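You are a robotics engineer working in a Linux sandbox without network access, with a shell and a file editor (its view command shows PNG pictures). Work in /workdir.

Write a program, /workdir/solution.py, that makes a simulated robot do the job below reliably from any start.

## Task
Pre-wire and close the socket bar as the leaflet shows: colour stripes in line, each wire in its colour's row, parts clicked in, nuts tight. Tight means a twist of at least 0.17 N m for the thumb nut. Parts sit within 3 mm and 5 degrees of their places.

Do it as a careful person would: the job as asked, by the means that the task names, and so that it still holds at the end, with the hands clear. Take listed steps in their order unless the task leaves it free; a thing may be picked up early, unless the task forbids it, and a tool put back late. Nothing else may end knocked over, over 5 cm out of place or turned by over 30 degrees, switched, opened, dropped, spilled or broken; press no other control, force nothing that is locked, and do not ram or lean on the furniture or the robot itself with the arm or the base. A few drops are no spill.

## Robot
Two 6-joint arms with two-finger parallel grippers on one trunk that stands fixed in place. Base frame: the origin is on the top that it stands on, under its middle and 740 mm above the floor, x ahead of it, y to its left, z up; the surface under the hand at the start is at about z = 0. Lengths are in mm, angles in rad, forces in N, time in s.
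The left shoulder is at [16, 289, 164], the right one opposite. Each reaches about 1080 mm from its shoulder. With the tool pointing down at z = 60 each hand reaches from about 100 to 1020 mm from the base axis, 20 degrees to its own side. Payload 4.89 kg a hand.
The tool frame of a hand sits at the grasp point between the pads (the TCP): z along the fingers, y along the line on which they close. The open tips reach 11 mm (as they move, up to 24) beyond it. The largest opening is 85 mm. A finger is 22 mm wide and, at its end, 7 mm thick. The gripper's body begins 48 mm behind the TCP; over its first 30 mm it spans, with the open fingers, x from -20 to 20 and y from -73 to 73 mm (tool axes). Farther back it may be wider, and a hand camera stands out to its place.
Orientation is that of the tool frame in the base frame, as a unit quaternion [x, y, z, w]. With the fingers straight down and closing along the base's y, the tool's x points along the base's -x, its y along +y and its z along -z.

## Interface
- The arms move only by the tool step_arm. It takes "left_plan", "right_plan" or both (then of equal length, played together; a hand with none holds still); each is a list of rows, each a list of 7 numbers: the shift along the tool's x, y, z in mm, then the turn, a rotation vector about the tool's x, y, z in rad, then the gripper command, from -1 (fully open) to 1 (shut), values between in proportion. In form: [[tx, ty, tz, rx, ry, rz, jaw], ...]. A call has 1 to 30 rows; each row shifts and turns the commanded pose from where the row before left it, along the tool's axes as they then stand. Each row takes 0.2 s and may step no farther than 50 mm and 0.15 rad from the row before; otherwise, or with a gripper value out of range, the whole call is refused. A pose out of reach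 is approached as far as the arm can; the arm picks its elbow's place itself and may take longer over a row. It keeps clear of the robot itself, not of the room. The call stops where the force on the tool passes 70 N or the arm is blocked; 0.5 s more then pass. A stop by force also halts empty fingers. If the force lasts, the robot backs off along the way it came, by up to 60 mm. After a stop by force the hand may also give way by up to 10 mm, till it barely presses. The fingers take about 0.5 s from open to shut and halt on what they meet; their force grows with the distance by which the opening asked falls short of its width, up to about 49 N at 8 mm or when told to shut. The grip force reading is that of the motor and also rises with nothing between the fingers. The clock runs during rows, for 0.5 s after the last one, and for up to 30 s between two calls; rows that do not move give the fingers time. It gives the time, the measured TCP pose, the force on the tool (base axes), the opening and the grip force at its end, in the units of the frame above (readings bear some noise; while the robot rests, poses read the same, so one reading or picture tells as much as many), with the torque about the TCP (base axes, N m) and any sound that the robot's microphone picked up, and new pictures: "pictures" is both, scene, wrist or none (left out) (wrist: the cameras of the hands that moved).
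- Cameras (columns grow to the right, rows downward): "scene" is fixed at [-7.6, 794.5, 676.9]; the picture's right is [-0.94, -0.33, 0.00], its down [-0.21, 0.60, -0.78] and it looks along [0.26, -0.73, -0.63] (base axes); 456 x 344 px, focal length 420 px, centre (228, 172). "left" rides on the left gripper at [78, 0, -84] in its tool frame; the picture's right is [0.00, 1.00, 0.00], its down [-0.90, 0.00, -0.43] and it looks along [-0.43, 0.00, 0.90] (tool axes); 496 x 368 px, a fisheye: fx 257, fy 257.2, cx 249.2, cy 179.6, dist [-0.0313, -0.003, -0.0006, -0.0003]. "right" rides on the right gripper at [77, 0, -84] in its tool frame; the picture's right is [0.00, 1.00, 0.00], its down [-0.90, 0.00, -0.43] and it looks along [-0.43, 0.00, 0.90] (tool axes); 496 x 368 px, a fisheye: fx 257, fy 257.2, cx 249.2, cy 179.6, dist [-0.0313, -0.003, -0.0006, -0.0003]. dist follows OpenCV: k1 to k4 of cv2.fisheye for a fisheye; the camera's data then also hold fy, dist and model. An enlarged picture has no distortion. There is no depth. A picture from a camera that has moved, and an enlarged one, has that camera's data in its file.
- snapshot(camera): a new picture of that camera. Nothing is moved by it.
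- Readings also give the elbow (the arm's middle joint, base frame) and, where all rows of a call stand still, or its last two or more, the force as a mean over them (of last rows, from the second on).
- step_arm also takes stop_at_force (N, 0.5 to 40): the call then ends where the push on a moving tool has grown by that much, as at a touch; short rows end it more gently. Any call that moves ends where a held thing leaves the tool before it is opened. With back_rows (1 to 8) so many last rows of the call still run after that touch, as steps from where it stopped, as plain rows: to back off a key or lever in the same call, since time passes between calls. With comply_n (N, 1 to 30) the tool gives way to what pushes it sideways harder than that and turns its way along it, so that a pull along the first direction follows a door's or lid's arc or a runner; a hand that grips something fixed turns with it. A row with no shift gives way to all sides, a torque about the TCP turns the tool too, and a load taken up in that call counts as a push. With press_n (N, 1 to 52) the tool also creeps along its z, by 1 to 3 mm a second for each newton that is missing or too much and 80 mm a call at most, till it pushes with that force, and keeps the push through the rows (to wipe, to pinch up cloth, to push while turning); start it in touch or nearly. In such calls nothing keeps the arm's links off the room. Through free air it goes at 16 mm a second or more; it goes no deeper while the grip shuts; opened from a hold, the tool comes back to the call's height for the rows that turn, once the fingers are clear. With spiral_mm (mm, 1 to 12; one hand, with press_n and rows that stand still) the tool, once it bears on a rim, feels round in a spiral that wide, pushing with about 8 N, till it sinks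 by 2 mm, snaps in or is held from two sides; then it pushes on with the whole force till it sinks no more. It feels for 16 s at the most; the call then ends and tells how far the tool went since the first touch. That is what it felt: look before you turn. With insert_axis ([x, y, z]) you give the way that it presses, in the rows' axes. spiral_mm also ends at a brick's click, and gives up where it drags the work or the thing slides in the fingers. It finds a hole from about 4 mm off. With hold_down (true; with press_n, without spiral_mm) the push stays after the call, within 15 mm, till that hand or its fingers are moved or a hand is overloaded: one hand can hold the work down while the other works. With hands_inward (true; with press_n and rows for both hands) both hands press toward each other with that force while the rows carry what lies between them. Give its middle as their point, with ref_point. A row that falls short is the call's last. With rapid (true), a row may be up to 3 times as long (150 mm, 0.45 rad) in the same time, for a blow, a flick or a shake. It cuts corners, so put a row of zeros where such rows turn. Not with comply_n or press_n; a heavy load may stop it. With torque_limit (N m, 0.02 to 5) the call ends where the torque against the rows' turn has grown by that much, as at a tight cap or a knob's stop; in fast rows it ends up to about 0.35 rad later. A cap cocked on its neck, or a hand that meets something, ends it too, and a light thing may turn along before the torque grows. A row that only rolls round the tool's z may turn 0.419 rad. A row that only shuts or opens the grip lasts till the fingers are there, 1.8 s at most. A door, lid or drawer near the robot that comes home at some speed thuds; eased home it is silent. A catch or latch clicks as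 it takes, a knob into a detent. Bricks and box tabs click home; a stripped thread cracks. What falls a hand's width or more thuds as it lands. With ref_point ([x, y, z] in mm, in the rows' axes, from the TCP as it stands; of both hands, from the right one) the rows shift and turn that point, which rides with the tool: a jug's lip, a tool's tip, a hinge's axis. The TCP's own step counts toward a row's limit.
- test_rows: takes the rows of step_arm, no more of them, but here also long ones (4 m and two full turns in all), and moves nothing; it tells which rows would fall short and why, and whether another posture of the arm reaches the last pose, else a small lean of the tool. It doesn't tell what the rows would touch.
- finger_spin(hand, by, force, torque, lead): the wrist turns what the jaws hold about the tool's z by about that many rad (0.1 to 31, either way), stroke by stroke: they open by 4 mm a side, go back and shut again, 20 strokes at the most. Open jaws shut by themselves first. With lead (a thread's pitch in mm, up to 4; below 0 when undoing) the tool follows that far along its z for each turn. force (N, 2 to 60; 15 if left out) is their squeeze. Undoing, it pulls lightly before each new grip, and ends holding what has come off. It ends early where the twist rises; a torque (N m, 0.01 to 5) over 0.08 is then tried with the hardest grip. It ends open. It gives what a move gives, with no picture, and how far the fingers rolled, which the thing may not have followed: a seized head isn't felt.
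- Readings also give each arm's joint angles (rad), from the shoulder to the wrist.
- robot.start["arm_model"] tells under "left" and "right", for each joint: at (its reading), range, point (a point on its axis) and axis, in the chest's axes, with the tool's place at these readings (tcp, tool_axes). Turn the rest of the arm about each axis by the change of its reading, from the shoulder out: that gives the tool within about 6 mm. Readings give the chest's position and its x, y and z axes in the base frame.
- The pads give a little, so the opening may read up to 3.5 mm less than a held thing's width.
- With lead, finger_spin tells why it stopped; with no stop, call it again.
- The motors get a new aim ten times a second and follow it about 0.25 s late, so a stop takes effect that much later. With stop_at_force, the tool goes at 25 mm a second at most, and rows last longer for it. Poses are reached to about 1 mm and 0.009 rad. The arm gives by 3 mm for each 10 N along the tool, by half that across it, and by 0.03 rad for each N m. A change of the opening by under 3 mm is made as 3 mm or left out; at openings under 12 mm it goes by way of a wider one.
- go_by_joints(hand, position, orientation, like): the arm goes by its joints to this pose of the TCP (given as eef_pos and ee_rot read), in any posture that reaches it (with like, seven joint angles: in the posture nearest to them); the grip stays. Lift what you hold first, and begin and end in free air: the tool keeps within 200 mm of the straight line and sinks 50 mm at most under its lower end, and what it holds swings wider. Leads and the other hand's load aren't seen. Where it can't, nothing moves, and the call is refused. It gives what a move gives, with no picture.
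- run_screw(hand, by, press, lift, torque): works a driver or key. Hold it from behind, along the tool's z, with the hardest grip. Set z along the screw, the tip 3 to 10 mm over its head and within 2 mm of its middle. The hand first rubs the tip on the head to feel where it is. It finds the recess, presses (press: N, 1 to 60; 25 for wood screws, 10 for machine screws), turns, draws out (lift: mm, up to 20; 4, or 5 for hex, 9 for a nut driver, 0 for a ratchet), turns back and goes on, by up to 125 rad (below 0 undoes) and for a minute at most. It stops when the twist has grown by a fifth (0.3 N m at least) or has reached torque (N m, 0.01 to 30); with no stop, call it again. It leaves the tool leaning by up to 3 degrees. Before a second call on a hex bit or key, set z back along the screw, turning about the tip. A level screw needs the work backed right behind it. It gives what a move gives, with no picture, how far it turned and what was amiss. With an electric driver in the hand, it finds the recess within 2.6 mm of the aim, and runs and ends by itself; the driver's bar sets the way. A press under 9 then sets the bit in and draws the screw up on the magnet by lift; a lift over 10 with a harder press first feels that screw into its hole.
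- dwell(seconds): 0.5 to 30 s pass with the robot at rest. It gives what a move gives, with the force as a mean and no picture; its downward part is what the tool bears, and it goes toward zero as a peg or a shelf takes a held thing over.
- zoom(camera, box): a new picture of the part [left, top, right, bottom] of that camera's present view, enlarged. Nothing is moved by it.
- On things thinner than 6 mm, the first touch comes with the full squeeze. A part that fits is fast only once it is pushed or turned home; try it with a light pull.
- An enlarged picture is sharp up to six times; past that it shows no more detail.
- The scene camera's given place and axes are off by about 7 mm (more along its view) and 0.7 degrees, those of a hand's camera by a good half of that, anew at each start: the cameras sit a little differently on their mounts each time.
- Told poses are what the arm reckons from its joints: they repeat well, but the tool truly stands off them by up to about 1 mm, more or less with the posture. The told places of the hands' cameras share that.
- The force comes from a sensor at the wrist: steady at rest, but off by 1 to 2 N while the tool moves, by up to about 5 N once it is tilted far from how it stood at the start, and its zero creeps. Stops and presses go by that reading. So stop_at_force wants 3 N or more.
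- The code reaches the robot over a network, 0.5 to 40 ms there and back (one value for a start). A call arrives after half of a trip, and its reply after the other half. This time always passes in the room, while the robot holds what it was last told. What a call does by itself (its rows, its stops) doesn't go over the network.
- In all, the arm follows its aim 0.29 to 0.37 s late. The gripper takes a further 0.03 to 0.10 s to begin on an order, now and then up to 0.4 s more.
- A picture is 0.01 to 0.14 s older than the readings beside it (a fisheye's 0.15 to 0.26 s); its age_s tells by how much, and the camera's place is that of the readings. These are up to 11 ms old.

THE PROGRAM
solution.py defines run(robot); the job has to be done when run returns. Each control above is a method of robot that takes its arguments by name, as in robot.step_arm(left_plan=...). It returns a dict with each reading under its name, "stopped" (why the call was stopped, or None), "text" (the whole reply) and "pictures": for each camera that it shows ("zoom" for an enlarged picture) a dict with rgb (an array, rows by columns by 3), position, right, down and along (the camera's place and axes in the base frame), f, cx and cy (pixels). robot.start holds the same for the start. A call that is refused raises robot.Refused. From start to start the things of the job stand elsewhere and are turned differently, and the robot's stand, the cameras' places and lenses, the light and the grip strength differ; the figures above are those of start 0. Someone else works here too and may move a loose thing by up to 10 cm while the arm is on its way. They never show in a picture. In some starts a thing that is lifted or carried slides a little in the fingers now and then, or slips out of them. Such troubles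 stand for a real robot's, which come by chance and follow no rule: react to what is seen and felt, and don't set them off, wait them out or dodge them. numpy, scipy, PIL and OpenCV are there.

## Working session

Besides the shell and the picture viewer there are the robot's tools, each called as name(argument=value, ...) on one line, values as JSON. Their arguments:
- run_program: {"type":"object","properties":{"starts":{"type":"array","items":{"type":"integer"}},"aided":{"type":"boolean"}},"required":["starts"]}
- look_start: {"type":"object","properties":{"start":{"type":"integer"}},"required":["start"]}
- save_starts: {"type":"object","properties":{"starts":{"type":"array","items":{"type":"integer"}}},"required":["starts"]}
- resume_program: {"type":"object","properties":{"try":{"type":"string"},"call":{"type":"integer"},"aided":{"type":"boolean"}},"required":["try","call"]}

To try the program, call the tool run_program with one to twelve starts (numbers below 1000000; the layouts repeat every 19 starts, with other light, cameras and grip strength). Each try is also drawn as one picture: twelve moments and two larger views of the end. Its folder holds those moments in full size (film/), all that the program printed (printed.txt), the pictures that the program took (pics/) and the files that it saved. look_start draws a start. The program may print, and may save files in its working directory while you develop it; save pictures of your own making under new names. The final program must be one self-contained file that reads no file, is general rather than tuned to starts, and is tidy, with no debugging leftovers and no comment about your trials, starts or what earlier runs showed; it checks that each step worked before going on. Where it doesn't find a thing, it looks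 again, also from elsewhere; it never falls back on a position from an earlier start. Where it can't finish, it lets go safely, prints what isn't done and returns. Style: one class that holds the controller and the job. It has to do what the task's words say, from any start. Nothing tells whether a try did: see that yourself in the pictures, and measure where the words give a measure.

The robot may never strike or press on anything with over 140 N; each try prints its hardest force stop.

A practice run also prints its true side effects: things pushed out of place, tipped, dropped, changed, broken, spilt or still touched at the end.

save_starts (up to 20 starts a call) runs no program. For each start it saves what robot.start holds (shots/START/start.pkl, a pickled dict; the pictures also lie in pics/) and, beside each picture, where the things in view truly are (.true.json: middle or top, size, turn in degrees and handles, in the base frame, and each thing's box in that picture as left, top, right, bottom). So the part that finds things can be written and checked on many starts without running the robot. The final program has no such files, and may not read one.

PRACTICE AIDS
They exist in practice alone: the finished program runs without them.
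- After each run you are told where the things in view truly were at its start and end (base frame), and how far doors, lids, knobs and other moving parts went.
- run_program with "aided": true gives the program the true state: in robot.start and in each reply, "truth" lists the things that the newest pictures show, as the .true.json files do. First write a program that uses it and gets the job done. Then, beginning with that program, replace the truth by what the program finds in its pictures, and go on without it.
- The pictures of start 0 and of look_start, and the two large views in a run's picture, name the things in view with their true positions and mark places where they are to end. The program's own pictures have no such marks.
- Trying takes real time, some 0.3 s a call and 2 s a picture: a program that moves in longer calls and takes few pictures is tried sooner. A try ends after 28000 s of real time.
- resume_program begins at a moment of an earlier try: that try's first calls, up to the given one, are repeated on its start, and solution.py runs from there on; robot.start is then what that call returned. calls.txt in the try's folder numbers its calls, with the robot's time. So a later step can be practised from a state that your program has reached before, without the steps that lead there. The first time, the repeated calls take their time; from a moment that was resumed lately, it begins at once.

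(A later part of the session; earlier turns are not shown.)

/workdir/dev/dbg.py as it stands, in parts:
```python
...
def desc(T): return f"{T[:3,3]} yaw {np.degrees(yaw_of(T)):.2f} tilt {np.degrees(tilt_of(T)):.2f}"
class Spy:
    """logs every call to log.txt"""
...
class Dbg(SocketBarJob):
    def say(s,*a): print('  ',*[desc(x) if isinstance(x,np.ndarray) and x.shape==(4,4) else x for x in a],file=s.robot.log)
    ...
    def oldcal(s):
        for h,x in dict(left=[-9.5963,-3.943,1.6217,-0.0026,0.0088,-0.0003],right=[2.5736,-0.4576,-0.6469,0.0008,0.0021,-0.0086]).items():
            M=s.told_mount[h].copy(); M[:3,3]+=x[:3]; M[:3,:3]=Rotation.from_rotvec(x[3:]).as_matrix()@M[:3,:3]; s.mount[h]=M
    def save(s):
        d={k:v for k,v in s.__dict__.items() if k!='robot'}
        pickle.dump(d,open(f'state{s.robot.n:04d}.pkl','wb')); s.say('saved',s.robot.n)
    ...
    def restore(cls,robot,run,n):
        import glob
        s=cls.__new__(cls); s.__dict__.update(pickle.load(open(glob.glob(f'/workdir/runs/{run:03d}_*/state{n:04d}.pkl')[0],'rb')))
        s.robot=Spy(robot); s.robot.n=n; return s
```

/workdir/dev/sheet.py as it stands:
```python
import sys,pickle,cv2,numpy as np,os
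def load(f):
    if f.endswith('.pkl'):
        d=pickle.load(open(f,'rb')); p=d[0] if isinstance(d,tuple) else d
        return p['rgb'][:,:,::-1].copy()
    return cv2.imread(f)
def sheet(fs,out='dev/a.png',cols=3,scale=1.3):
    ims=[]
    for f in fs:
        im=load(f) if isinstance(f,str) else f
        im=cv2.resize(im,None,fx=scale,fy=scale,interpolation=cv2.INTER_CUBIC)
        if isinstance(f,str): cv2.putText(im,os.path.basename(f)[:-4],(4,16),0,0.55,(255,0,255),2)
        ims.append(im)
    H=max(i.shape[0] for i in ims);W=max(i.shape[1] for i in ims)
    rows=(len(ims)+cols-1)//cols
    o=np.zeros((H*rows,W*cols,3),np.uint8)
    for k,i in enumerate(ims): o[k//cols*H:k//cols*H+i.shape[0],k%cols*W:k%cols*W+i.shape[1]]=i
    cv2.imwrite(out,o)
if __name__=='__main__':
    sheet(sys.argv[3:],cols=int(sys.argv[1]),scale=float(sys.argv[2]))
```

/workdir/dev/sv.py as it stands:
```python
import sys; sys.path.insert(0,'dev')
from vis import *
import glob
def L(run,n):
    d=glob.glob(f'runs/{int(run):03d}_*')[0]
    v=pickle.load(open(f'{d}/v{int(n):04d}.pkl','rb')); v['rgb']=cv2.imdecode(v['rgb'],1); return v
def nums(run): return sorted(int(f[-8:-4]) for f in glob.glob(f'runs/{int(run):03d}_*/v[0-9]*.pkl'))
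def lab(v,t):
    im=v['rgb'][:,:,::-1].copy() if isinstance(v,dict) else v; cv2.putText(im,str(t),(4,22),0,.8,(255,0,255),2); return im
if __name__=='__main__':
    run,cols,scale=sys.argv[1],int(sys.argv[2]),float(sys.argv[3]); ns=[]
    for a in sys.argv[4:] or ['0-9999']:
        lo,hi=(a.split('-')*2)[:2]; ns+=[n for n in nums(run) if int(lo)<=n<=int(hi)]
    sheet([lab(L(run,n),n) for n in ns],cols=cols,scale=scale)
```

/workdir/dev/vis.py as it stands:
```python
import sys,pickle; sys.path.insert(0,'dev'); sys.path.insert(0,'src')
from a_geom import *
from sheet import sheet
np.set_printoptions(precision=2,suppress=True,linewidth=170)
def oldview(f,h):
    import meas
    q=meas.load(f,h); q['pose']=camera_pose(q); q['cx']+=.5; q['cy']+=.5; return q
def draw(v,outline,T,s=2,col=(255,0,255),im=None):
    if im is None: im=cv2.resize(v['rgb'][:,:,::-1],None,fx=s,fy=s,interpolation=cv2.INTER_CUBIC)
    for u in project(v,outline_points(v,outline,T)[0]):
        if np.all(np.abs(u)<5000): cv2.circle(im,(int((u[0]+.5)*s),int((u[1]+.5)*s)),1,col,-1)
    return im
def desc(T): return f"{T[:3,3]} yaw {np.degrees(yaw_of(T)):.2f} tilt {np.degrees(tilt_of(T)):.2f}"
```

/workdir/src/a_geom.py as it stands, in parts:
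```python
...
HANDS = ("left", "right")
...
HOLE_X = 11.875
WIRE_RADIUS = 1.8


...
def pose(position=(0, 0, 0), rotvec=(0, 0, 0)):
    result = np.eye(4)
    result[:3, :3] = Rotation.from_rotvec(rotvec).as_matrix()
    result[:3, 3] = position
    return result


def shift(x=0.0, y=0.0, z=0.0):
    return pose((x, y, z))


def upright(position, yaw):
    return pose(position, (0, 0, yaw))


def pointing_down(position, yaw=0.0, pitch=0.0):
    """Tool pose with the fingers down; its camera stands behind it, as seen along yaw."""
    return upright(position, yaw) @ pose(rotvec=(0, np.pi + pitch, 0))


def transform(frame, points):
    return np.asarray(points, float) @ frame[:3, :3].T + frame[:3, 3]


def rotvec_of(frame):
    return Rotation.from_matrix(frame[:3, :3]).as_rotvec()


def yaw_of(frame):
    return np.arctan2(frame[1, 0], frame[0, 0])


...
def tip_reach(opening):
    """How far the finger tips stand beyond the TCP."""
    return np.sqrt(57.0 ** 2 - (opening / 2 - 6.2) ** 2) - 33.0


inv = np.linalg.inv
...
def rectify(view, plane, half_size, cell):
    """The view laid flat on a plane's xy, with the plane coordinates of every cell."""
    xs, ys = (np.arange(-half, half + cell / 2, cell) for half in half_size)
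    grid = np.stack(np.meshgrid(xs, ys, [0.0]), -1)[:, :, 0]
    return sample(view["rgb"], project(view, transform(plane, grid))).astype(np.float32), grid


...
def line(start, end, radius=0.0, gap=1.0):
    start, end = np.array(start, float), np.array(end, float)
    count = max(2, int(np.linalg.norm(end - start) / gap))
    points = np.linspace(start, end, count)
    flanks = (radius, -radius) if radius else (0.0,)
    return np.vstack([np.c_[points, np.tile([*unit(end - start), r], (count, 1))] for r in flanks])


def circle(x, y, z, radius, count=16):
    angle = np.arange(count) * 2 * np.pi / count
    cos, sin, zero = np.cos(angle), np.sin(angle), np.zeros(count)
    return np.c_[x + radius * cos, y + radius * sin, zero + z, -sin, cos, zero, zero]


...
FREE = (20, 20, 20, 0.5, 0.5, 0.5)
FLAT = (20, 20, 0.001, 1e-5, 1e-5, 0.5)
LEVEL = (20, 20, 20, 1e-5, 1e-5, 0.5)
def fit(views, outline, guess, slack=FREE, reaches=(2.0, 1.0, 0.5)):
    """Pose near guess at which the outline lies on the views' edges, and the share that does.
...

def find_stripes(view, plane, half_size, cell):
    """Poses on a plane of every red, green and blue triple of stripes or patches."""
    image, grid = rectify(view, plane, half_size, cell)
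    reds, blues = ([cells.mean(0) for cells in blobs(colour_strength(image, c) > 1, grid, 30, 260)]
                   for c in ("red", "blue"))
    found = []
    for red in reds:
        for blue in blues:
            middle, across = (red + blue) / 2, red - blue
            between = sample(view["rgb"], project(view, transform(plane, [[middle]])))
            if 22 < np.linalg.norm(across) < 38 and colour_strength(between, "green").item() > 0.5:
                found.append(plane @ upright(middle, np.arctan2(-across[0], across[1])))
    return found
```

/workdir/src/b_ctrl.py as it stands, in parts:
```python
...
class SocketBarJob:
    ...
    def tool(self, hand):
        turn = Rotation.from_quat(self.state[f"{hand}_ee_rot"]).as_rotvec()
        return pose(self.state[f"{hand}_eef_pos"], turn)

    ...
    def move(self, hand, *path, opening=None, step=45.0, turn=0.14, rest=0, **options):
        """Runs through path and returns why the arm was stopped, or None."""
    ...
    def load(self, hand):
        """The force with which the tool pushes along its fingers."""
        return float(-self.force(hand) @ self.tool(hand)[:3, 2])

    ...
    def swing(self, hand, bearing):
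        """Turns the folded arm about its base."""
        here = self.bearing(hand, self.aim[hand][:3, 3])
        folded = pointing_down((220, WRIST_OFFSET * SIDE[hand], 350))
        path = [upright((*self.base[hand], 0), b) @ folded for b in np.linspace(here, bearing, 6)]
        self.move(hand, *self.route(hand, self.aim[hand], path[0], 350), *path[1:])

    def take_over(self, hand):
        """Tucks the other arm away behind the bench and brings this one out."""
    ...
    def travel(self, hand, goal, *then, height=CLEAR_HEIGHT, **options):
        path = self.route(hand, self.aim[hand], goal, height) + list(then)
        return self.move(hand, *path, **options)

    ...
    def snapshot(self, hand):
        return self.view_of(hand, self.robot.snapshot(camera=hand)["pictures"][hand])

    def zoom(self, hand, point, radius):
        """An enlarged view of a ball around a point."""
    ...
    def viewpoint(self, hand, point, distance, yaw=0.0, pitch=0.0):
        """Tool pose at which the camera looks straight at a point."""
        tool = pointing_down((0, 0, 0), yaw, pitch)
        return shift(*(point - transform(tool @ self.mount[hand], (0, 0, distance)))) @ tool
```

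View /workdir/start0/pics/000_scene.png

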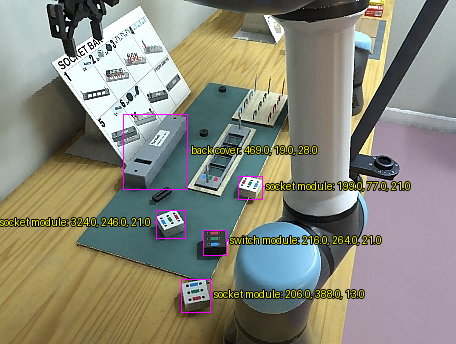

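```bash
cd /workdir && ls runs/004_start0 runs/005_start0 | tr '\n' ' '; python3 dev/sheet.py 3 1.0 $(ls runs/004_start0/*rack*_z*.pkl | head -6); cat shots/0/pics/000_right.true.json | head -c 2500
```

```text
runs/004_start0: L_cov.pkl L_cov_z0.pkl L_frame.pkl L_frame2.pkl L_frame2_z0.pkl L_frame2_z1.pkl L_frame3.pkl L_frame3_z0.pkl L_frame_z0.pkl L_frame_z1.pkl L_mod.pkl L_mod2.pkl L_mod2_z0.pkl L_mod2_z1.pkl L_mod2_z2.pkl L_mod_z0.pkl L_mod_z1.pkl L_mod_z2.pkl L_over.pkl R_rack.pkl R_rack2.pkl R_rack2_z0.pkl R_rack2_z1.pkl R_rack_z0.pkl R_rack_z1.pkl R_rack_z2.pkl calls.txt film film.png pics printed.txt solution.py  runs/005_start0: calls.txt film film.png left00_z0.pkl left01_z0.pkl left02_z0.pkl left03_z0.pkl left04_z0.pkl left05_z0.pkl left06_z0.pkl left07_z0.pkl left08_z0.pkl left09_z0.pkl left10_z0.pkl left_fc.pkl left_fl.pkl left_fr.pkl leftfar2_z0.pkl leftfar3_z0.pkl leftfar_z0.pkl log.txt pics printed.txt right00_z0.pkl right01_z0.pkl right02_z0.pkl right03_z0.pkl right04_z0.pkl right05_z0.pkl right06_z0.pkl right07_z0.pkl right08_z0.pkl right09_z0.pkl right10_z0.pkl right_fc.pkl right_fl.pkl right_fr.pkl rightfar2_z0.pkl rightfar3_z0.pkl rightfar_z0.pkl solution.py {"time_s": 0.0, "things": [{"name": "back cover", "centre": [469.0, 19.0, 28.0], "size": [272.0, 58.0, 41.0], "yaw": -87.0, "tilt": 0, "foot_top_z": [8.0, 49.0], "box": [444, 64, 524, 130]}, {"name": "switch module", "centre": [216.0, 264.0, 21.0], "size": [45.0, 45.0, 26.0], "yaw": 23.0, "tilt": 0, "foot_top_z": [8.0, 34.0]}, {"name": "socket module", "centre": [199.0, 77.0, 21.0], "size": [45.0, 45.0, 26.0], "yaw": 88.0, "tilt": 0, "foot_top_z": [8.0, 34.0]}, {"name": "socket module", "centre": [324.0, 246.0, 21.0], "size": [45.0, 45.0, 26.0], "yaw": -41.0, "tilt": 0, "foot_top_z": [8.0, 34.0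]}, {"name": "socket module", "centre": [206.0, 388.0, 13.0], "size": [45.0, 45.0, 26.0], "yaw": -147.0, "tilt": 0, "foot_top_z": [0.0, 26.0]}, {"name": "green link wire", "centre": [280.0, -232.0, 24.0], "size": [29.0, 4.0, 31.0], "yaw": -90.0, "tilt": 0, "foot_top_z": [8.0, 39.0], "box": [400, -35, 425, -18]}, {"name": "green link wire", "centre": [280.0, -286.0, 24.0], "size": [29.0, 4.0, 31.0], "yaw": -90.0, "tilt": 0, "foot_top_z": [8.0, 39.0], "box": [373, -44, 399, -28]}, {"name": "green link wire", "centre": [280.0, -340.0, 24.0], "size": [29.0, 4.0, 31.0], "yaw": -90.0, "tilt": 0, "foot_top_z": [8.0, 39.0], "box": [343, -52, 369, -38]}, {"name": "blue link wire", "centre": [325.0, -232.0, 24.0], "size": [29.0, 4.0, 31.0], "yaw": -90.0, "tilt": 0, "foot_top_z": [8.0, 39.0], "box": [403, -12, 427, 3]}, {"name": "blue link wire", "centre": [325.0, -286.0, 24.0], "size": [29.0, 4.0, 31.0], "yaw": -90.0, "tilt": 0, "foot_top_z": [8.0, 39.0], "box": [376, -21, 400, -7]}, {"name": "blue link wire", "centre": [325.0, -340.0, 24.0], "size": [29.0, 4.0, 31.0], "yaw": -90.0, "tilt": 0, "foot_top_z": [8.0, 39.0], "box": [346, -28, 370, -16]}, {"name": "red link wire", "centre": [235.0, -232.0, 24.0], "size": [29.0, 4.0, 31.0], "yaw": -90.0, "tilt": 0, "foot_top_z": [8.0, 39.0], "box": [395, -56, 423, -37]}, {"name": "red link wire", "centre": [235.0, -286.0, 24.0], "size": [29.0, 4.0, 31.0], "yaw": -90.0, "tilt": 0, "foot_top_z": [8.0, 39.0], "box": [369, -65, 397, -48]}, {"name": "red link wire", "centre": [235.0, -340.0, 24.0], "size": [29.0, 4.0, 31.0], "yaw": -90.0, "tilt": 0, "foot_top_z": [8.0, 39.0], "box": [340, -73, 367, -59]}, {"name": "red tail wire", "centre": [233.0, -380.0, 45.0], "size": [4.0, 4.0, 75.0], "yaw": -90.0, "tilt": 4, "foot_top_z": [8.0, 83.0], "box":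 [315, -93, 355, -62]}, {"name": "green tail wire", "centre": [278.0, -380.0, 45.0], "size": [
```

View /workdir/dev/a.png

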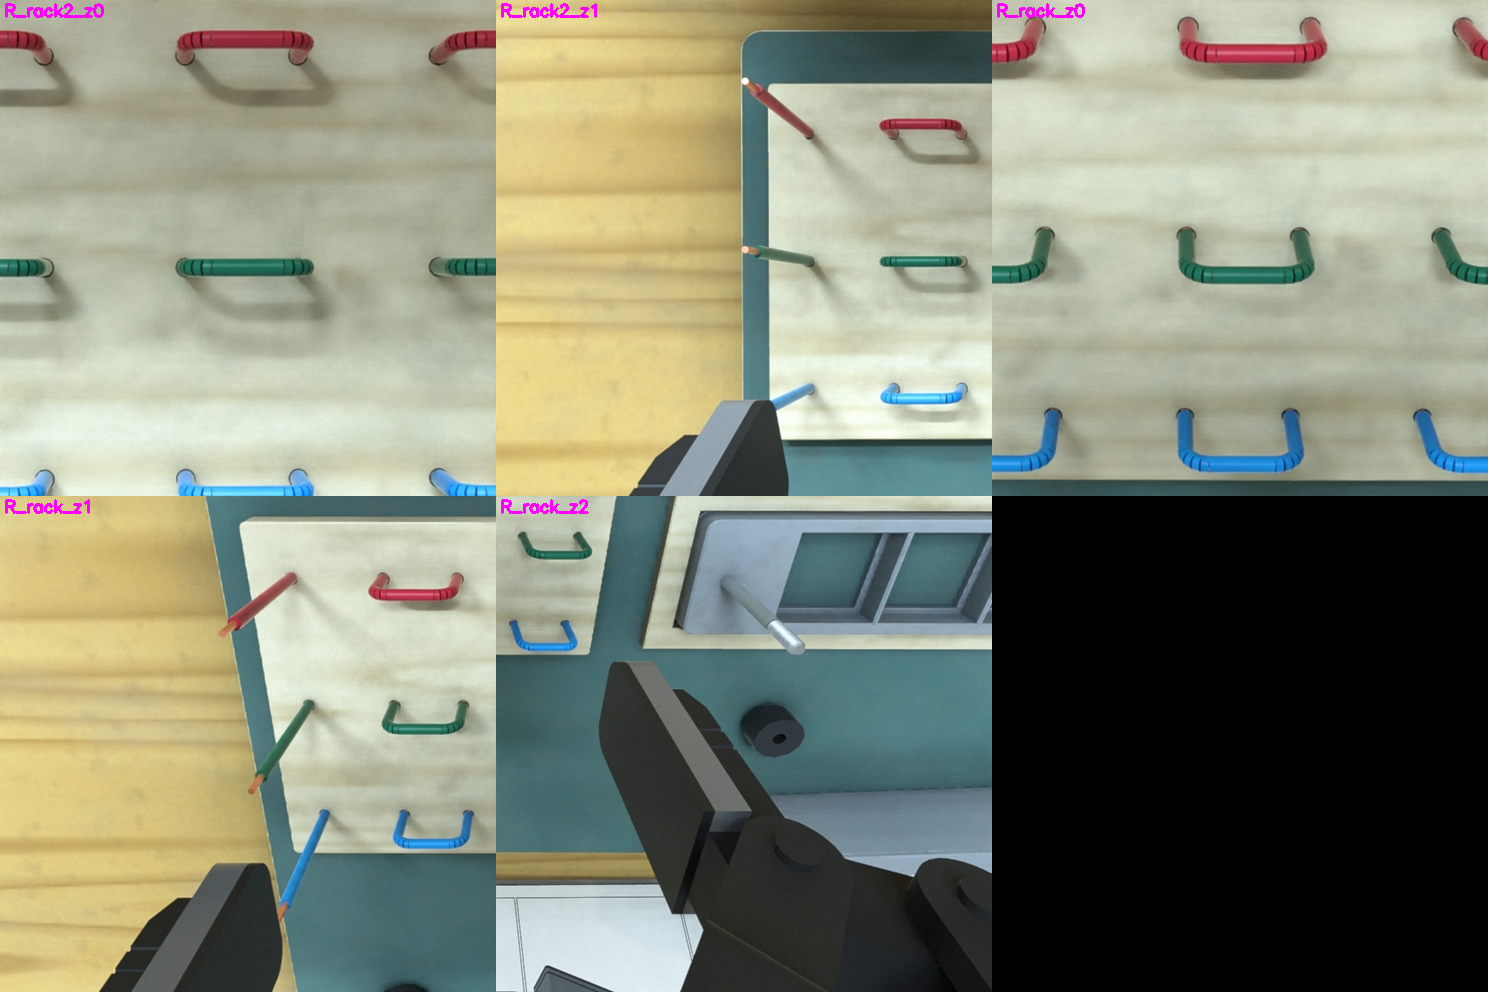

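```bash
cd /workdir && python3 - <<'E'
s=open('dev/dbg.py').read()
s+='''    @classmethod
    def afresh(cls,robot,start,n,tucked):
        class R: pass
        r=R(); r.start=pickle.load(open(f'/workdir/shots/{start}/start.pkl','rb'))
        s=cls(r); s.robot=Spy(robot); s.robot.n=n; s.state=robot.start; s.tucked=tucked
        s.aim={h:s.tool(h) for h in HANDS}; s.opening={h:s.state[f'{h}_opening'] for h in HANDS}; s.oldcal(); return s
'''
open('dev/dbg.py','w').write(s)
E
cat > dev/t4.py <<'E'
LINK=np.vstack([line((-6.5,0,0),(6.5,0,0),1.8,.5)]+[line((x,0,-6),(x,0,-17),1.8,.5) for x in (HOLE_X,-HOLE_X)])
def run(robot):
  j=Dbg.afresh(robot,0,39,'left'); h='left'
  try:
    j.take_over(h)
    c=np.array([280,-232,37.2])
    j.travel(h,j.viewpoint(h,c,170),opening=38,rest=2)
    v=j.zoom(h,c-(0,0,8),25); T,q=fit([v],LINK,upright(c,np.pi/2),reaches=(2,1.5,1,.5)); j.say(T,q)
    T,q=fit([v],LINK,upright(c,np.pi/2),FLAT,reaches=(2,1.5,1,.5)); j.say(T,q)
    G=pointing_down(T[:3,3]+(0,0,1.8+tip_reach(27)-14),yaw_of(T)-np.pi/2)
    j.move(h,shift(z=25)@G,G,rest=2)
    j.zoom(h,c-(0,0,8),25)
    j.move(h,opening=0)
    j.zoom(h,c-(0,0,8),25)
    j.move(h,shift(z=15)@G,step=4)
    j.move(h,shift(z=60)@G,rest=1)
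    held=inv(G)@T; g=j.tool(h)@held
    v=j.zoom(h,g[:3,3]-(0,0,14),24); T2,q=fit([v],LINK,g); held2=inv(v['tool'])@T2; j.say('held',inv(held)@held2,q)
    j.held=held2
    bar=upright((300.5,-29.9,20.2),np.pi/2)
    goal=bar@shift(47.5,0,14+29.2+8)@inv(held2)
    j.travel(h,shift(z=50)@goal,rest=2)
    j.zoom(h,transform(bar,(47.5,0,14)),55)
    j.move(h,goal,rest=2)
    j.zoom(h,transform(bar,(47.5,0,20)),40)
    j.snapshot(h)
    j.move(h,goal)
    j.save()
  except Exception: j.say(traceback.format_exc())
E
./mk t4
```

```text
(no output)
```

resume_program(try="013_start0", call=39)

```text
start 0: the program ran to its end; ended at 107 s after 17 calls; force stops 0; side effects: bar link green1 is still touched; picture: runs/014_start0/film.png
truly, at the start (base frame, mm): back cover middle [469.0, 19.0, 28.0], turned -87.0 degrees; switch module middle [216.0, 264.0, 21.0], turned 23.0 degrees; socket module middle [199.0, 77.0, 21.0], turned 88.0 degrees; socket module middle [324.0, 246.0, 21.0], turned -41.0 degrees; socket module middle [206.0, 388.0, 13.0], turned -147.0 degrees; green link wire middle [280.0, -232.0, 24.0], turned -90.0 degrees; green link wire middle [280.0, -286.0, 24.0], turned -90.0 degrees; green link wire middle [280.0, -340.0, 24.0], turned -90.0 degrees; blue link wire middle [325.0, -232.0, 24.0], turned -90.0 degrees; blue link wire middle [325.0, -286.0, 24.0], turned -90.0 degrees; blue link wire middle [325.0, -340.0, 24.0], turned -90.0 degrees; red link wire middle [235.0, -232.0, 24.0], turned -90.0 degrees; red link wire middle [235.0, -286.0, 24.0], turned -90.0 degrees; red link wire middle [235.0, -340.0, 24.0], turned -90.0 degrees; red tail wire middle [233.0, -380.0, 45.0], turned -90.0 degrees; green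 tail wire middle [278.0, -380.0, 45.0], turned -90.0 degrees
truly, at the end (base frame, mm): back cover middle [469.0, 19.0, 28.0], turned -87.0 degrees; switch module middle [301.0, 42.0, 22.0], turned -90.0 degrees; socket module middle [301.0, -6.0, 22.0], turned -90.0 degrees; socket module middle [301.0, -54.0, 22.0], turned -90.0 degrees; socket module middle [206.0, 388.0, 13.0], turned -147.0 degrees; green link wire middle [299.0, 16.0, 64.0], turned -84.0 degrees; green link wire middle [279.0, -286.0, 24.0], turned -90.0 degrees; green link wire middle [279.0, -340.0, 24.0], turned -90.0 degrees; blue link wire middle [324.0, -232.0, 24.0], turned -90.0 degrees; blue link wire middle [324.0, -286.0, 24.0], turned -90.0 degrees; blue link wire middle [324.0, -340.0, 24.0], turned -90.0 degrees; red link wire middle [234.0, -232.0, 24.0], turned -90.0 degrees; red link wire middle [234.0, -286.0, 24.0], turned -90.0 degrees; red link wire middle [234.0, -340.0, 24.0], turned -90.0 degrees; red tail wire middle [233.0, -380.0, 45.0], turned -90.0 degrees; green tail wire middle [278.0, -380.0, 45.0], turned -90.0 degrees
```

```bash
cd /workdir && cat runs/014_start0/log.txt; python3 dev/sv.py 14 4 0.9
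```

```text
#40 86s step_a r [-57.6, -190.9, 350.1] y85.9 t0.4 F[0.4, 0.3, 0.0] o60.0 g0.0  
#41 91s step_a l [292.0, 308.1, 350.7] y5.8 t0.3 F[1.1, -0.1, -0.4] o85.2 g0.1  
#42 96s step_a l [277.4, -230.7, 107.8] y-0.1 t0.2 F[0.4, 0.2, -0.2] o38.4 g0.0  
   [ 280.58 -231.04   32.67] yaw 90.05 tilt 5.54 0.8857142857142857
   [ 278.49 -230.96   37.2 ] yaw 90.09 tilt 0.00 0.8785714285714286
#44 97s step_a l [277.7, -230.9, 47.4] y-0.1 t0.2 F[-0.4, 0.3, 0.4] o38.4 g0.0  
#46 98s step_a l [277.7, -231.0, 47.5] y-0.1 t0.2 F[0.1, 0.2, 1.0] o27.6 g48.8  
#48 100s step_a l [277.6, -230.9, 62.5] y-0.1 t0.2 F[-0.1, 0.7, -0.7] o27.6 g49.0  
#49 101s step_a l [277.8, -231.0, 107.6] y-0.1 t0.2 F[-0.6, -0.2, -0.1] o27.6 g48.8  
   held [ 0.85 -8.44 -9.66] yaw -3.58 tilt 51.88 0.7785714285714286
#51 104s step_a l [278.9, 14.1, 127.4] y5.4 t51.9 F[-0.2, 2.3, 0.7] o27.6 g48.1  
#53 106s step_a l [278.8, 14.1, 77.2] y5.4 t51.9 F[0.9, 2.3, -0.9] o27.6 g49.2  
#56 107s step_a l [278.8, 14.1, 77.3] y5.4 t51.9 F[1.1, 2.3, -0.9] o27.6 g48.9  
   saved 56
```

View /workdir/dev/a.png

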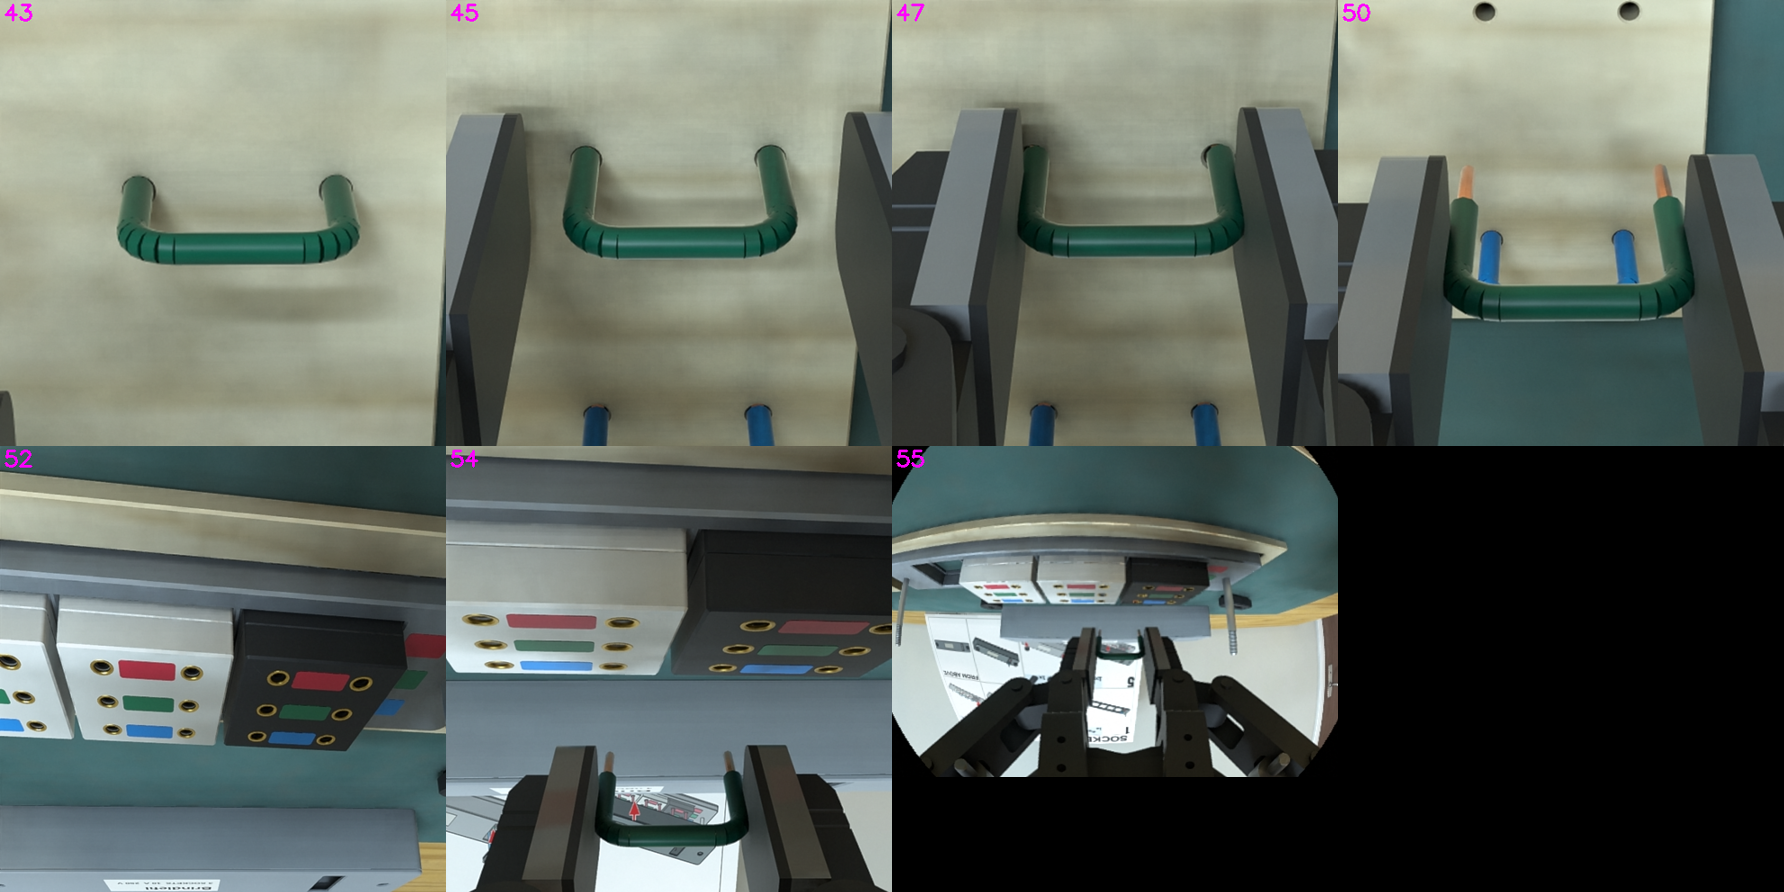

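```bash
cd /workdir && cat >> dev/sv.py <<'E'
def gridded(v,plane,half,cell=.08,tick=5):
    im,g=rectify(v,plane,half,cell); im=im[::-1,:,::-1].astype(np.uint8).copy(); H=im.shape[0]
    for x in np.arange(-(half[0]//tick)*tick,half[0]+.1,tick):
        for y in np.arange(-(half[1]//tick)*tick,half[1]+.1,tick):
            cv2.drawMarker(im,(int(round((x+half[0])/cell)),H-1-int(round((y+half[1])/cell))),(255,0,255) if x or y else (0,255,255),0,7)
    return im
E
python3 - <<'E'
import sys; sys.path.insert(0,'dev')
from sv import *
v47=L(14,47); v50=L(14,50); v43=L(14,43); v45=L(14,45)
LINK=np.vstack([line((-6.5,0,0),(6.5,0,0),1.8,.5)]+[line((x,0,-6),(x,0,-17),1.8,.5) for x in (HOLE_X,-HOLE_X)])
T,q=fit([v43,v45],LINK,upright((278.5,-231,37.2),np.pi/2),LEVEL); print(desc(T),q)
T,q=fit([v43,v45],LINK,T,FREE); print(desc(T),q)
for v in (v43,v45,v47):
    T1,q=fit([v],LINK,T,LEVEL); print(desc(T1),q)
T,q=fit([v43,v45],LINK,upright((278.5,-231,37.2),np.pi/2),LEVEL)
held=inv(v47['tool'])@T
g=v50['tool']@held
P=lambda T:T@pose((0,0,-15),(np.pi/2,0,0))
sheet([gridded(v47,P(T),(20,20),.05),gridded(v50,P(g),(20,20),.05)],cols=2,scale=1)
E
```

```text
[ 278.75 -230.95   36.72] yaw 90.05 tilt 0.00 0.8607142857142858
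[ 278.59 -230.96   36.97] yaw 89.66 tilt 4.83 0.9357142857142857
[ 278.58 -231.     36.95] yaw 89.95 tilt 4.83 0.9071428571428571
[ 278.81 -230.95   36.76] yaw 89.68 tilt 4.83 0.9357142857142857
[ 280.59 -230.45   34.4 ] yaw 90.58 tilt 4.83 0.6857142857142857
```

View /workdir/dev/a.png

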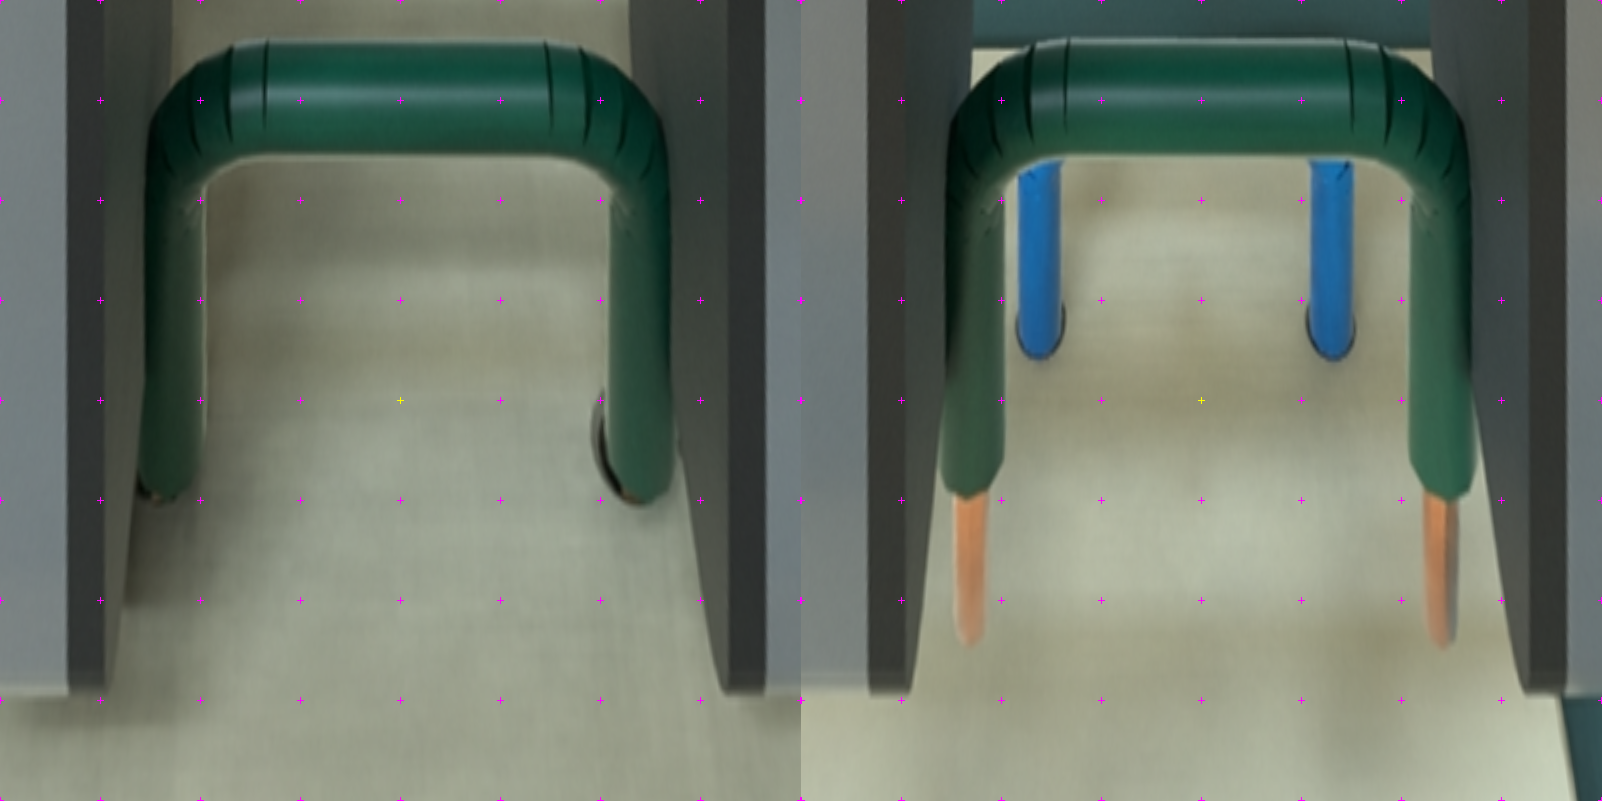

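```bash
cd /workdir && cat > dev/link1.py <<'E'
import sys; sys.path.insert(0,'dev')
from sv import *
v47=L(14,47); v50=L(14,50); v43=L(14,43); v45=L(14,45); v54=L(14,54)
def arcs(rb,r):
    out=[]
    for s in (1,-1):
        a=np.linspace(0.1,np.pi/2-.1,10)
        P=np.c_[s*(HOLE_X-rb+rb*np.sin(a)),0*a,-rb+rb*np.cos(a),s*np.cos(a),0*a,-np.sin(a)]
        out+= [np.c_[P,0*a+r],np.c_[P,0*a-r]]
    return np.vstack(out)
def model(rb=5,r=1.62,cu=True):
    o=[line((-6.5,0,0),(6.5,0,0),1.68,.5),arcs(rb,1.65)]+[line((x,0,-6),(x,0,-16),r,.5) for x in (HOLE_X,-HOLE_X)]
    if cu: o+=[line((x,0,-23),(x,0,-27),.86,.2) for x in (HOLE_X,-HOLE_X)]
    return np.vstack(o)
for rb in (4,4.5,5,5.5,6):
    T,q=fit([v43,v45],model(rb,cu=False),upright((278.5,-231,37.2),np.pi/2),(2,2,2,.1,.1,.1),reaches=(1,.5,.3)); print(rb,desc(T),T[:3,2],q)
T,q=fit([v43,v45],model(5,cu=False),upright((278.5,-231,37.2),np.pi/2),(2,2,2,.1,.1,.1),reaches=(1,.5,.3))
g=v50['tool']@inv(v47['tool'])@T
for rb in (4.5,5,5.5):
    T2,q=fit([v50],model(rb),g,(2,2,2,.1,.1,.1),reaches=(1,.5,.3)); print(desc(T2),T2[:3,2],q,desc(inv(g)@T2))
T2,q=fit([v50],model(5),g,(2,2,2,.1,.1,.1),reaches=(1,.5,.3))
P=lambda T:T@pose((0,0,-15),(np.pi/2,0,0))
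sheet([draw(v50,model(),T2,1.6),gridded(v50,P(T2),(20,20),.05)],cols=2,scale=1)
c=transform(inv(T2),v50['pose'][:3,3]); print(c)
E
python3 dev/link1.py
```

```text
4 [ 278.42 -231.08   37.27] yaw 89.96 tilt 2.01 [-0.04  0.    1.  ] 0.9738372093023255
4.5 [ 278.45 -231.08   37.24] yaw 90.02 tilt 1.84 [-0.03  0.    1.  ] 0.9941860465116279
5 [ 278.39 -231.09   37.36] yaw 90.15 tilt 2.41 [-0.04  0.    1.  ] 1.0
5.5 [ 278.31 -231.1    37.53] yaw 90.25 tilt 3.06 [-0.05 -0.    1.  ] 0.997093023255814
6 [ 278.32 -231.1    37.51] yaw 90.27 tilt 3.01 [-0.05 -0.    1.  ] 0.9767441860465116
[ 279.89 -230.86   94.71] yaw 89.94 tilt 1.57 [0.03 0.01 1.  ] 0.9285714285714286 [ 0.56 -1.52 -2.31] yaw -0.18 tilt 3.91
[ 279.42 -230.88   95.36] yaw 90.02 tilt 0.44 [0.   0.01 1.  ] 1.0 [ 0.54 -1.08 -1.64] yaw -0.11 tilt 2.59
[ 279.27 -230.87   95.6 ] yaw 89.51 tilt 0.40 [-0.    0.01  1.  ] 0.9761904761904762 [ 0.55 -0.94 -1.4 ] yaw -0.62 tilt 2.32
[-3.34 72.28 94.5 ]
```

View /workdir/dev/a.png

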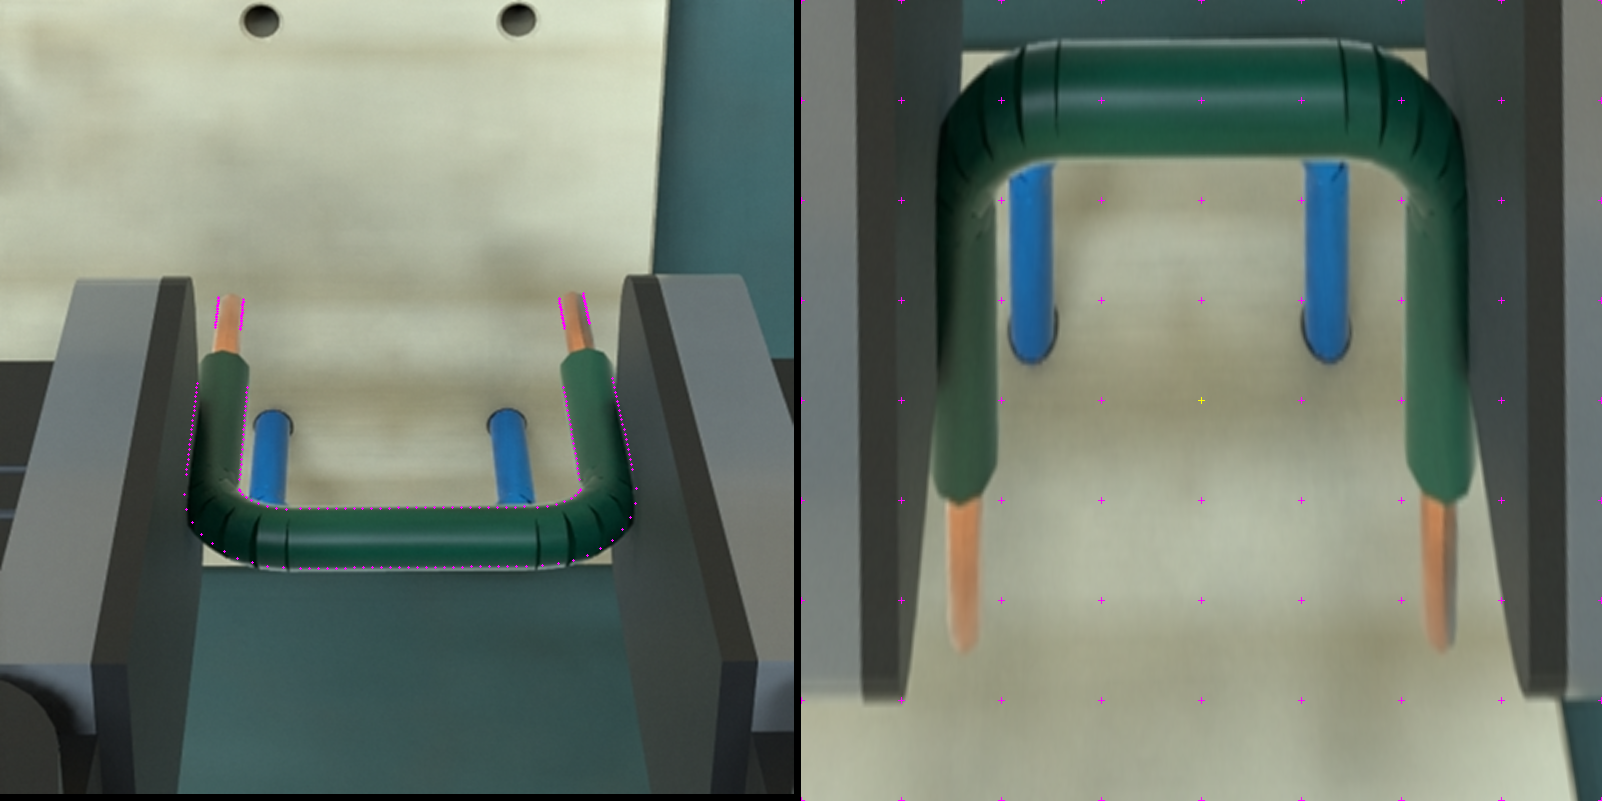

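```bash
cd /workdir && cat > dev/t4.py <<'E'
def run(robot):
  j=Dbg.restore(robot,14,56); h='left'
  try:
    j.move(h,shift(z=100)@j.aim[h])
    G=pointing_down((400,50,260),-np.pi/2)
    j.travel(h,G,rest=2)
    p=j.tool(h)[:3,3]-(0,0,25)
    j.zoom(h,p,24)
    j.swing('right',-0.1)
    j.travel('right',j.viewpoint('right',p,200,np.pi/2,-1.13),height=300,rest=2)
    j.zoom('right',p,30)
    j.move(h,pointing_down((400,50,260),0),rest=2)
    j.zoom('right',p,30)
    j.zoom(h,p,24)
  except Exception: j.say(traceback.format_exc())
E
./mk t4
```

```text
(no output)
```

resume_program(try="014_start0", call=56)

```text
start 0: the program ran to its end; ended at 126 s after 9 calls; force stops 0; side effects: bar link green1 is still touched; picture: runs/015_start0/film.png
truly, at the start (base frame, mm): back cover middle [469.0, 19.0, 28.0], turned -87.0 degrees; switch module middle [216.0, 264.0, 21.0], turned 23.0 degrees; socket module middle [199.0, 77.0, 21.0], turned 88.0 degrees; socket module middle [324.0, 246.0, 21.0], turned -41.0 degrees; socket module middle [206.0, 388.0, 13.0], turned -147.0 degrees; green link wire middle [280.0, -232.0, 24.0], turned -90.0 degrees; green link wire middle [280.0, -286.0, 24.0], turned -90.0 degrees; green link wire middle [280.0, -340.0, 24.0], turned -90.0 degrees; blue link wire middle [325.0, -232.0, 24.0], turned -90.0 degrees; blue link wire middle [325.0, -286.0, 24.0], turned -90.0 degrees; blue link wire middle [325.0, -340.0, 24.0], turned -90.0 degrees; red link wire middle [235.0, -232.0, 24.0], turned -90.0 degrees; red link wire middle [235.0, -286.0, 24.0], turned -90.0 degrees; red link wire middle [235.0, -340.0, 24.0], turned -90.0 degrees; red tail wire middle [233.0, -380.0, 45.0], turned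 -90.0 degrees; green tail wire middle [278.0, -380.0, 45.0], turned -90.0 degrees
truly, at the end (base frame, mm): back cover middle [469.0, 19.0, 28.0], turned -87.0 degrees; switch module middle [301.0, 42.0, 22.0], turned -90.0 degrees; socket module middle [301.0, -6.0, 22.0], turned -90.0 degrees; socket module middle [301.0, -54.0, 22.0], turned -90.0 degrees; socket module middle [206.0, 388.0, 13.0], turned -147.0 degrees; green link wire middle [401.0, 49.0, 235.0], turned -90.0 degrees; cable bush middle [386.0, 163.0, 15.0], turned 160.0 degrees; thumb nut middle [390.0, -105.0, 16.0], turned -53.0 degrees; thumb nut middle [429.0, -361.0, 16.0], turned 100.0 degrees; socket bar board middle [345.0, -30.0, 9.0], turned -90.0 degrees; socket bar frame middle [301.0, -30.0, 41.0], turned -90.0 degrees; socket bar leaflet middle [622.0, -121.0, 133.0], turned -89.0 degrees
```

```bash
cd /workdir && cat runs/015_start0/log.txt; python3 dev/sv.py 15 4 0.9
```

```text
#57 108s step_a l [278.5, 14.7, 177.3] y5.4 t51.9 F[0.7, 2.6, -0.3] o27.6 g48.7  
#58 113s step_a l [399.3, 49.0, 259.2] y-89.9 t0.2 F[0.3, -0.2, -0.1] o27.6 g48.0  
#60 118s step_a r [292.5, -308.9, 350.3] y-5.8 t0.2 F[0.0, 0.0, 0.2] o60.0 g0.0  
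#61 122s step_a r [400.6, -41.2, 270.0] y90.1 t64.8 F[-0.6, -1.9, -1.5] o60.0 g0.0  
#63 126s step_a l [399.3, 49.2, 259.4] y-0.2 t0.3 F[0.2, 0.3, -0.2] o27.6 g48.9  
```

View /workdir/dev/a.png

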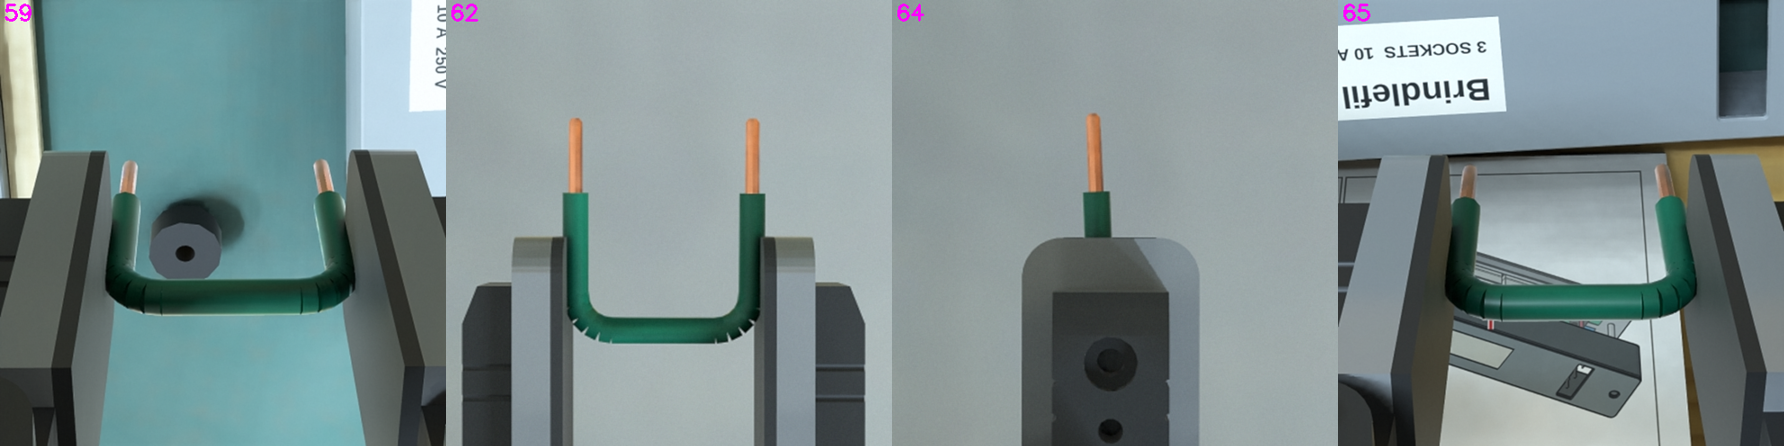

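```bash
cd /workdir && python3 - <<'E'
s=open('src/a_geom.py').read()
s=s.replace('''def circle(x, y, z, radius, count=16):
    angle = np.arange(count) * 2 * np.pi / count
''','''def circle(x, y, z, radius, count=16, start=0.0, end=2 * np.pi):
    angle = start + (np.arange(count) + 0.5) * (end - start) / count
''')
s=s.replace("WIRE_RADIUS = 1.8\n","WIRE_RADIUS = 1.65\nCORE_RADIUS = 0.87\nCORE_LENGTH = 10.0\nLINK_HEIGHT = 28.5\nBEND_RADIUS = 5.0\n")
s=s.replace('''

def find_stripes(''','''

def wire_end(x):
    """A stripped end with its tip at z = 0, seen from above and from +y."""
    return np.vstack([line((x, 0, 1.2), (x, 0, 5.5), CORE_RADIUS, 0.4),
                      line((x - 0.2, 0, CORE_RADIUS), (x + 0.2, 0, CORE_RADIUS), CORE_RADIUS, 0.08)[:5],
                      circle(x, 0, CORE_LENGTH, WIRE_RADIUS, 8, 0.7, np.pi - 0.7)])


def link_outline():
    """The insulated part of a link whose tips are at z = 0."""
    straight, bend = HOLE_X - BEND_RADIUS, LINK_HEIGHT - BEND_RADIUS
    parts = [line((-straight, 0, LINK_HEIGHT), (straight, 0, LINK_HEIGHT), WIRE_RADIUS, 0.7)]
    angle = np.linspace(0.1, np.pi / 2 - 0.1, 8)
    sin, cos, zero = np.sin(angle), np.cos(angle), np.zeros(8)
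    for s in (1, -1):
        parts.append(line((s * HOLE_X, 0, CORE_LENGTH + 1.5), (s * HOLE_X, 0, bend), WIRE_RADIUS))
        parts += [np.c_[s * (straight + BEND_RADIUS * sin), zero, bend + BEND_RADIUS * cos,
                        s * cos, zero, -sin, zero + r] for r in (WIRE_RADIUS, -WIRE_RADIUS)]
    return np.vstack(parts)


LINK = link_outline()
HELD_LINK = np.vstack([LINK, wire_end(HOLE_X), wire_end(-HOLE_X)])


def find_stripes(''')
open('src/a_geom.py','w').write(s)
E
cat > dev/link1.py <<'E'
import sys; sys.path.insert(0,'dev')
from sv import *
ims=[]
for r,n in ((14,50),(14,54),(15,59),(15,65)):
    v=L(r,n); base=pose((0,0,37.5),(0,np.pi,0))@upright((0,0,0),np.pi/2)
    for d in ((0,0,0),(1,1,1),(-1,-1.5,1)):
        g=v['tool']@base@shift(*d)
        T,q=fit([v],HELD_LINK,g,(3,3,3,.1,.1,.1),reaches=(2,1,.5,.3)); H=inv(v['tool'])@T
        print(n,H[:3,3],np.degrees(rotvec_of(inv(base)@H)),q)
    ims.append(draw(v,HELD_LINK,T,1))
sheet(ims,cols=4,scale=1)
E
python3 dev/link1.py
```

```text
50 [-2.36  0.54 40.04] [-2.16 -0.02  0.41] 0.9347826086956522
50 [-2.38  0.55 40.07] [-2.16 -0.02  0.42] 0.9293478260869565
50 [ 4.21 -0.34 32.66] [ 8.25 -0.94  1.01] 0.5760869565217391
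54 [-2.39  0.49 40.  ] [-2.17 -0.01  0.35] 0.9347826086956522
54 [-2.4   0.49 40.01] [-2.17 -0.01  0.35] 0.9239130434782609
54 [ 4.36 -0.35 32.39] [ 8.39 -0.83  0.79] 0.625
59 [-1.86  0.35 39.27] [-2.51  0.04  0.34] 0.9184782608695652
59 [-2.45  0.49 40.29] [-2.14 -0.07  0.5 ] 0.967391304347826
59 [ 3.49 -0.68 30.55] [ 2.99  0.38 -0.57] 0.6304347826086957
65 [-1.41  0.25 41.23] [ 1.37  0.73 -0.19] 0.9239130434782609
65 [-1.42  0.27 41.27] [ 1.4   0.66 -0.2 ] 0.9293478260869565
65 [-3.69 -1.26 40.64] [ 4.41  3.88 -1.37] 0.5706521739130435
```

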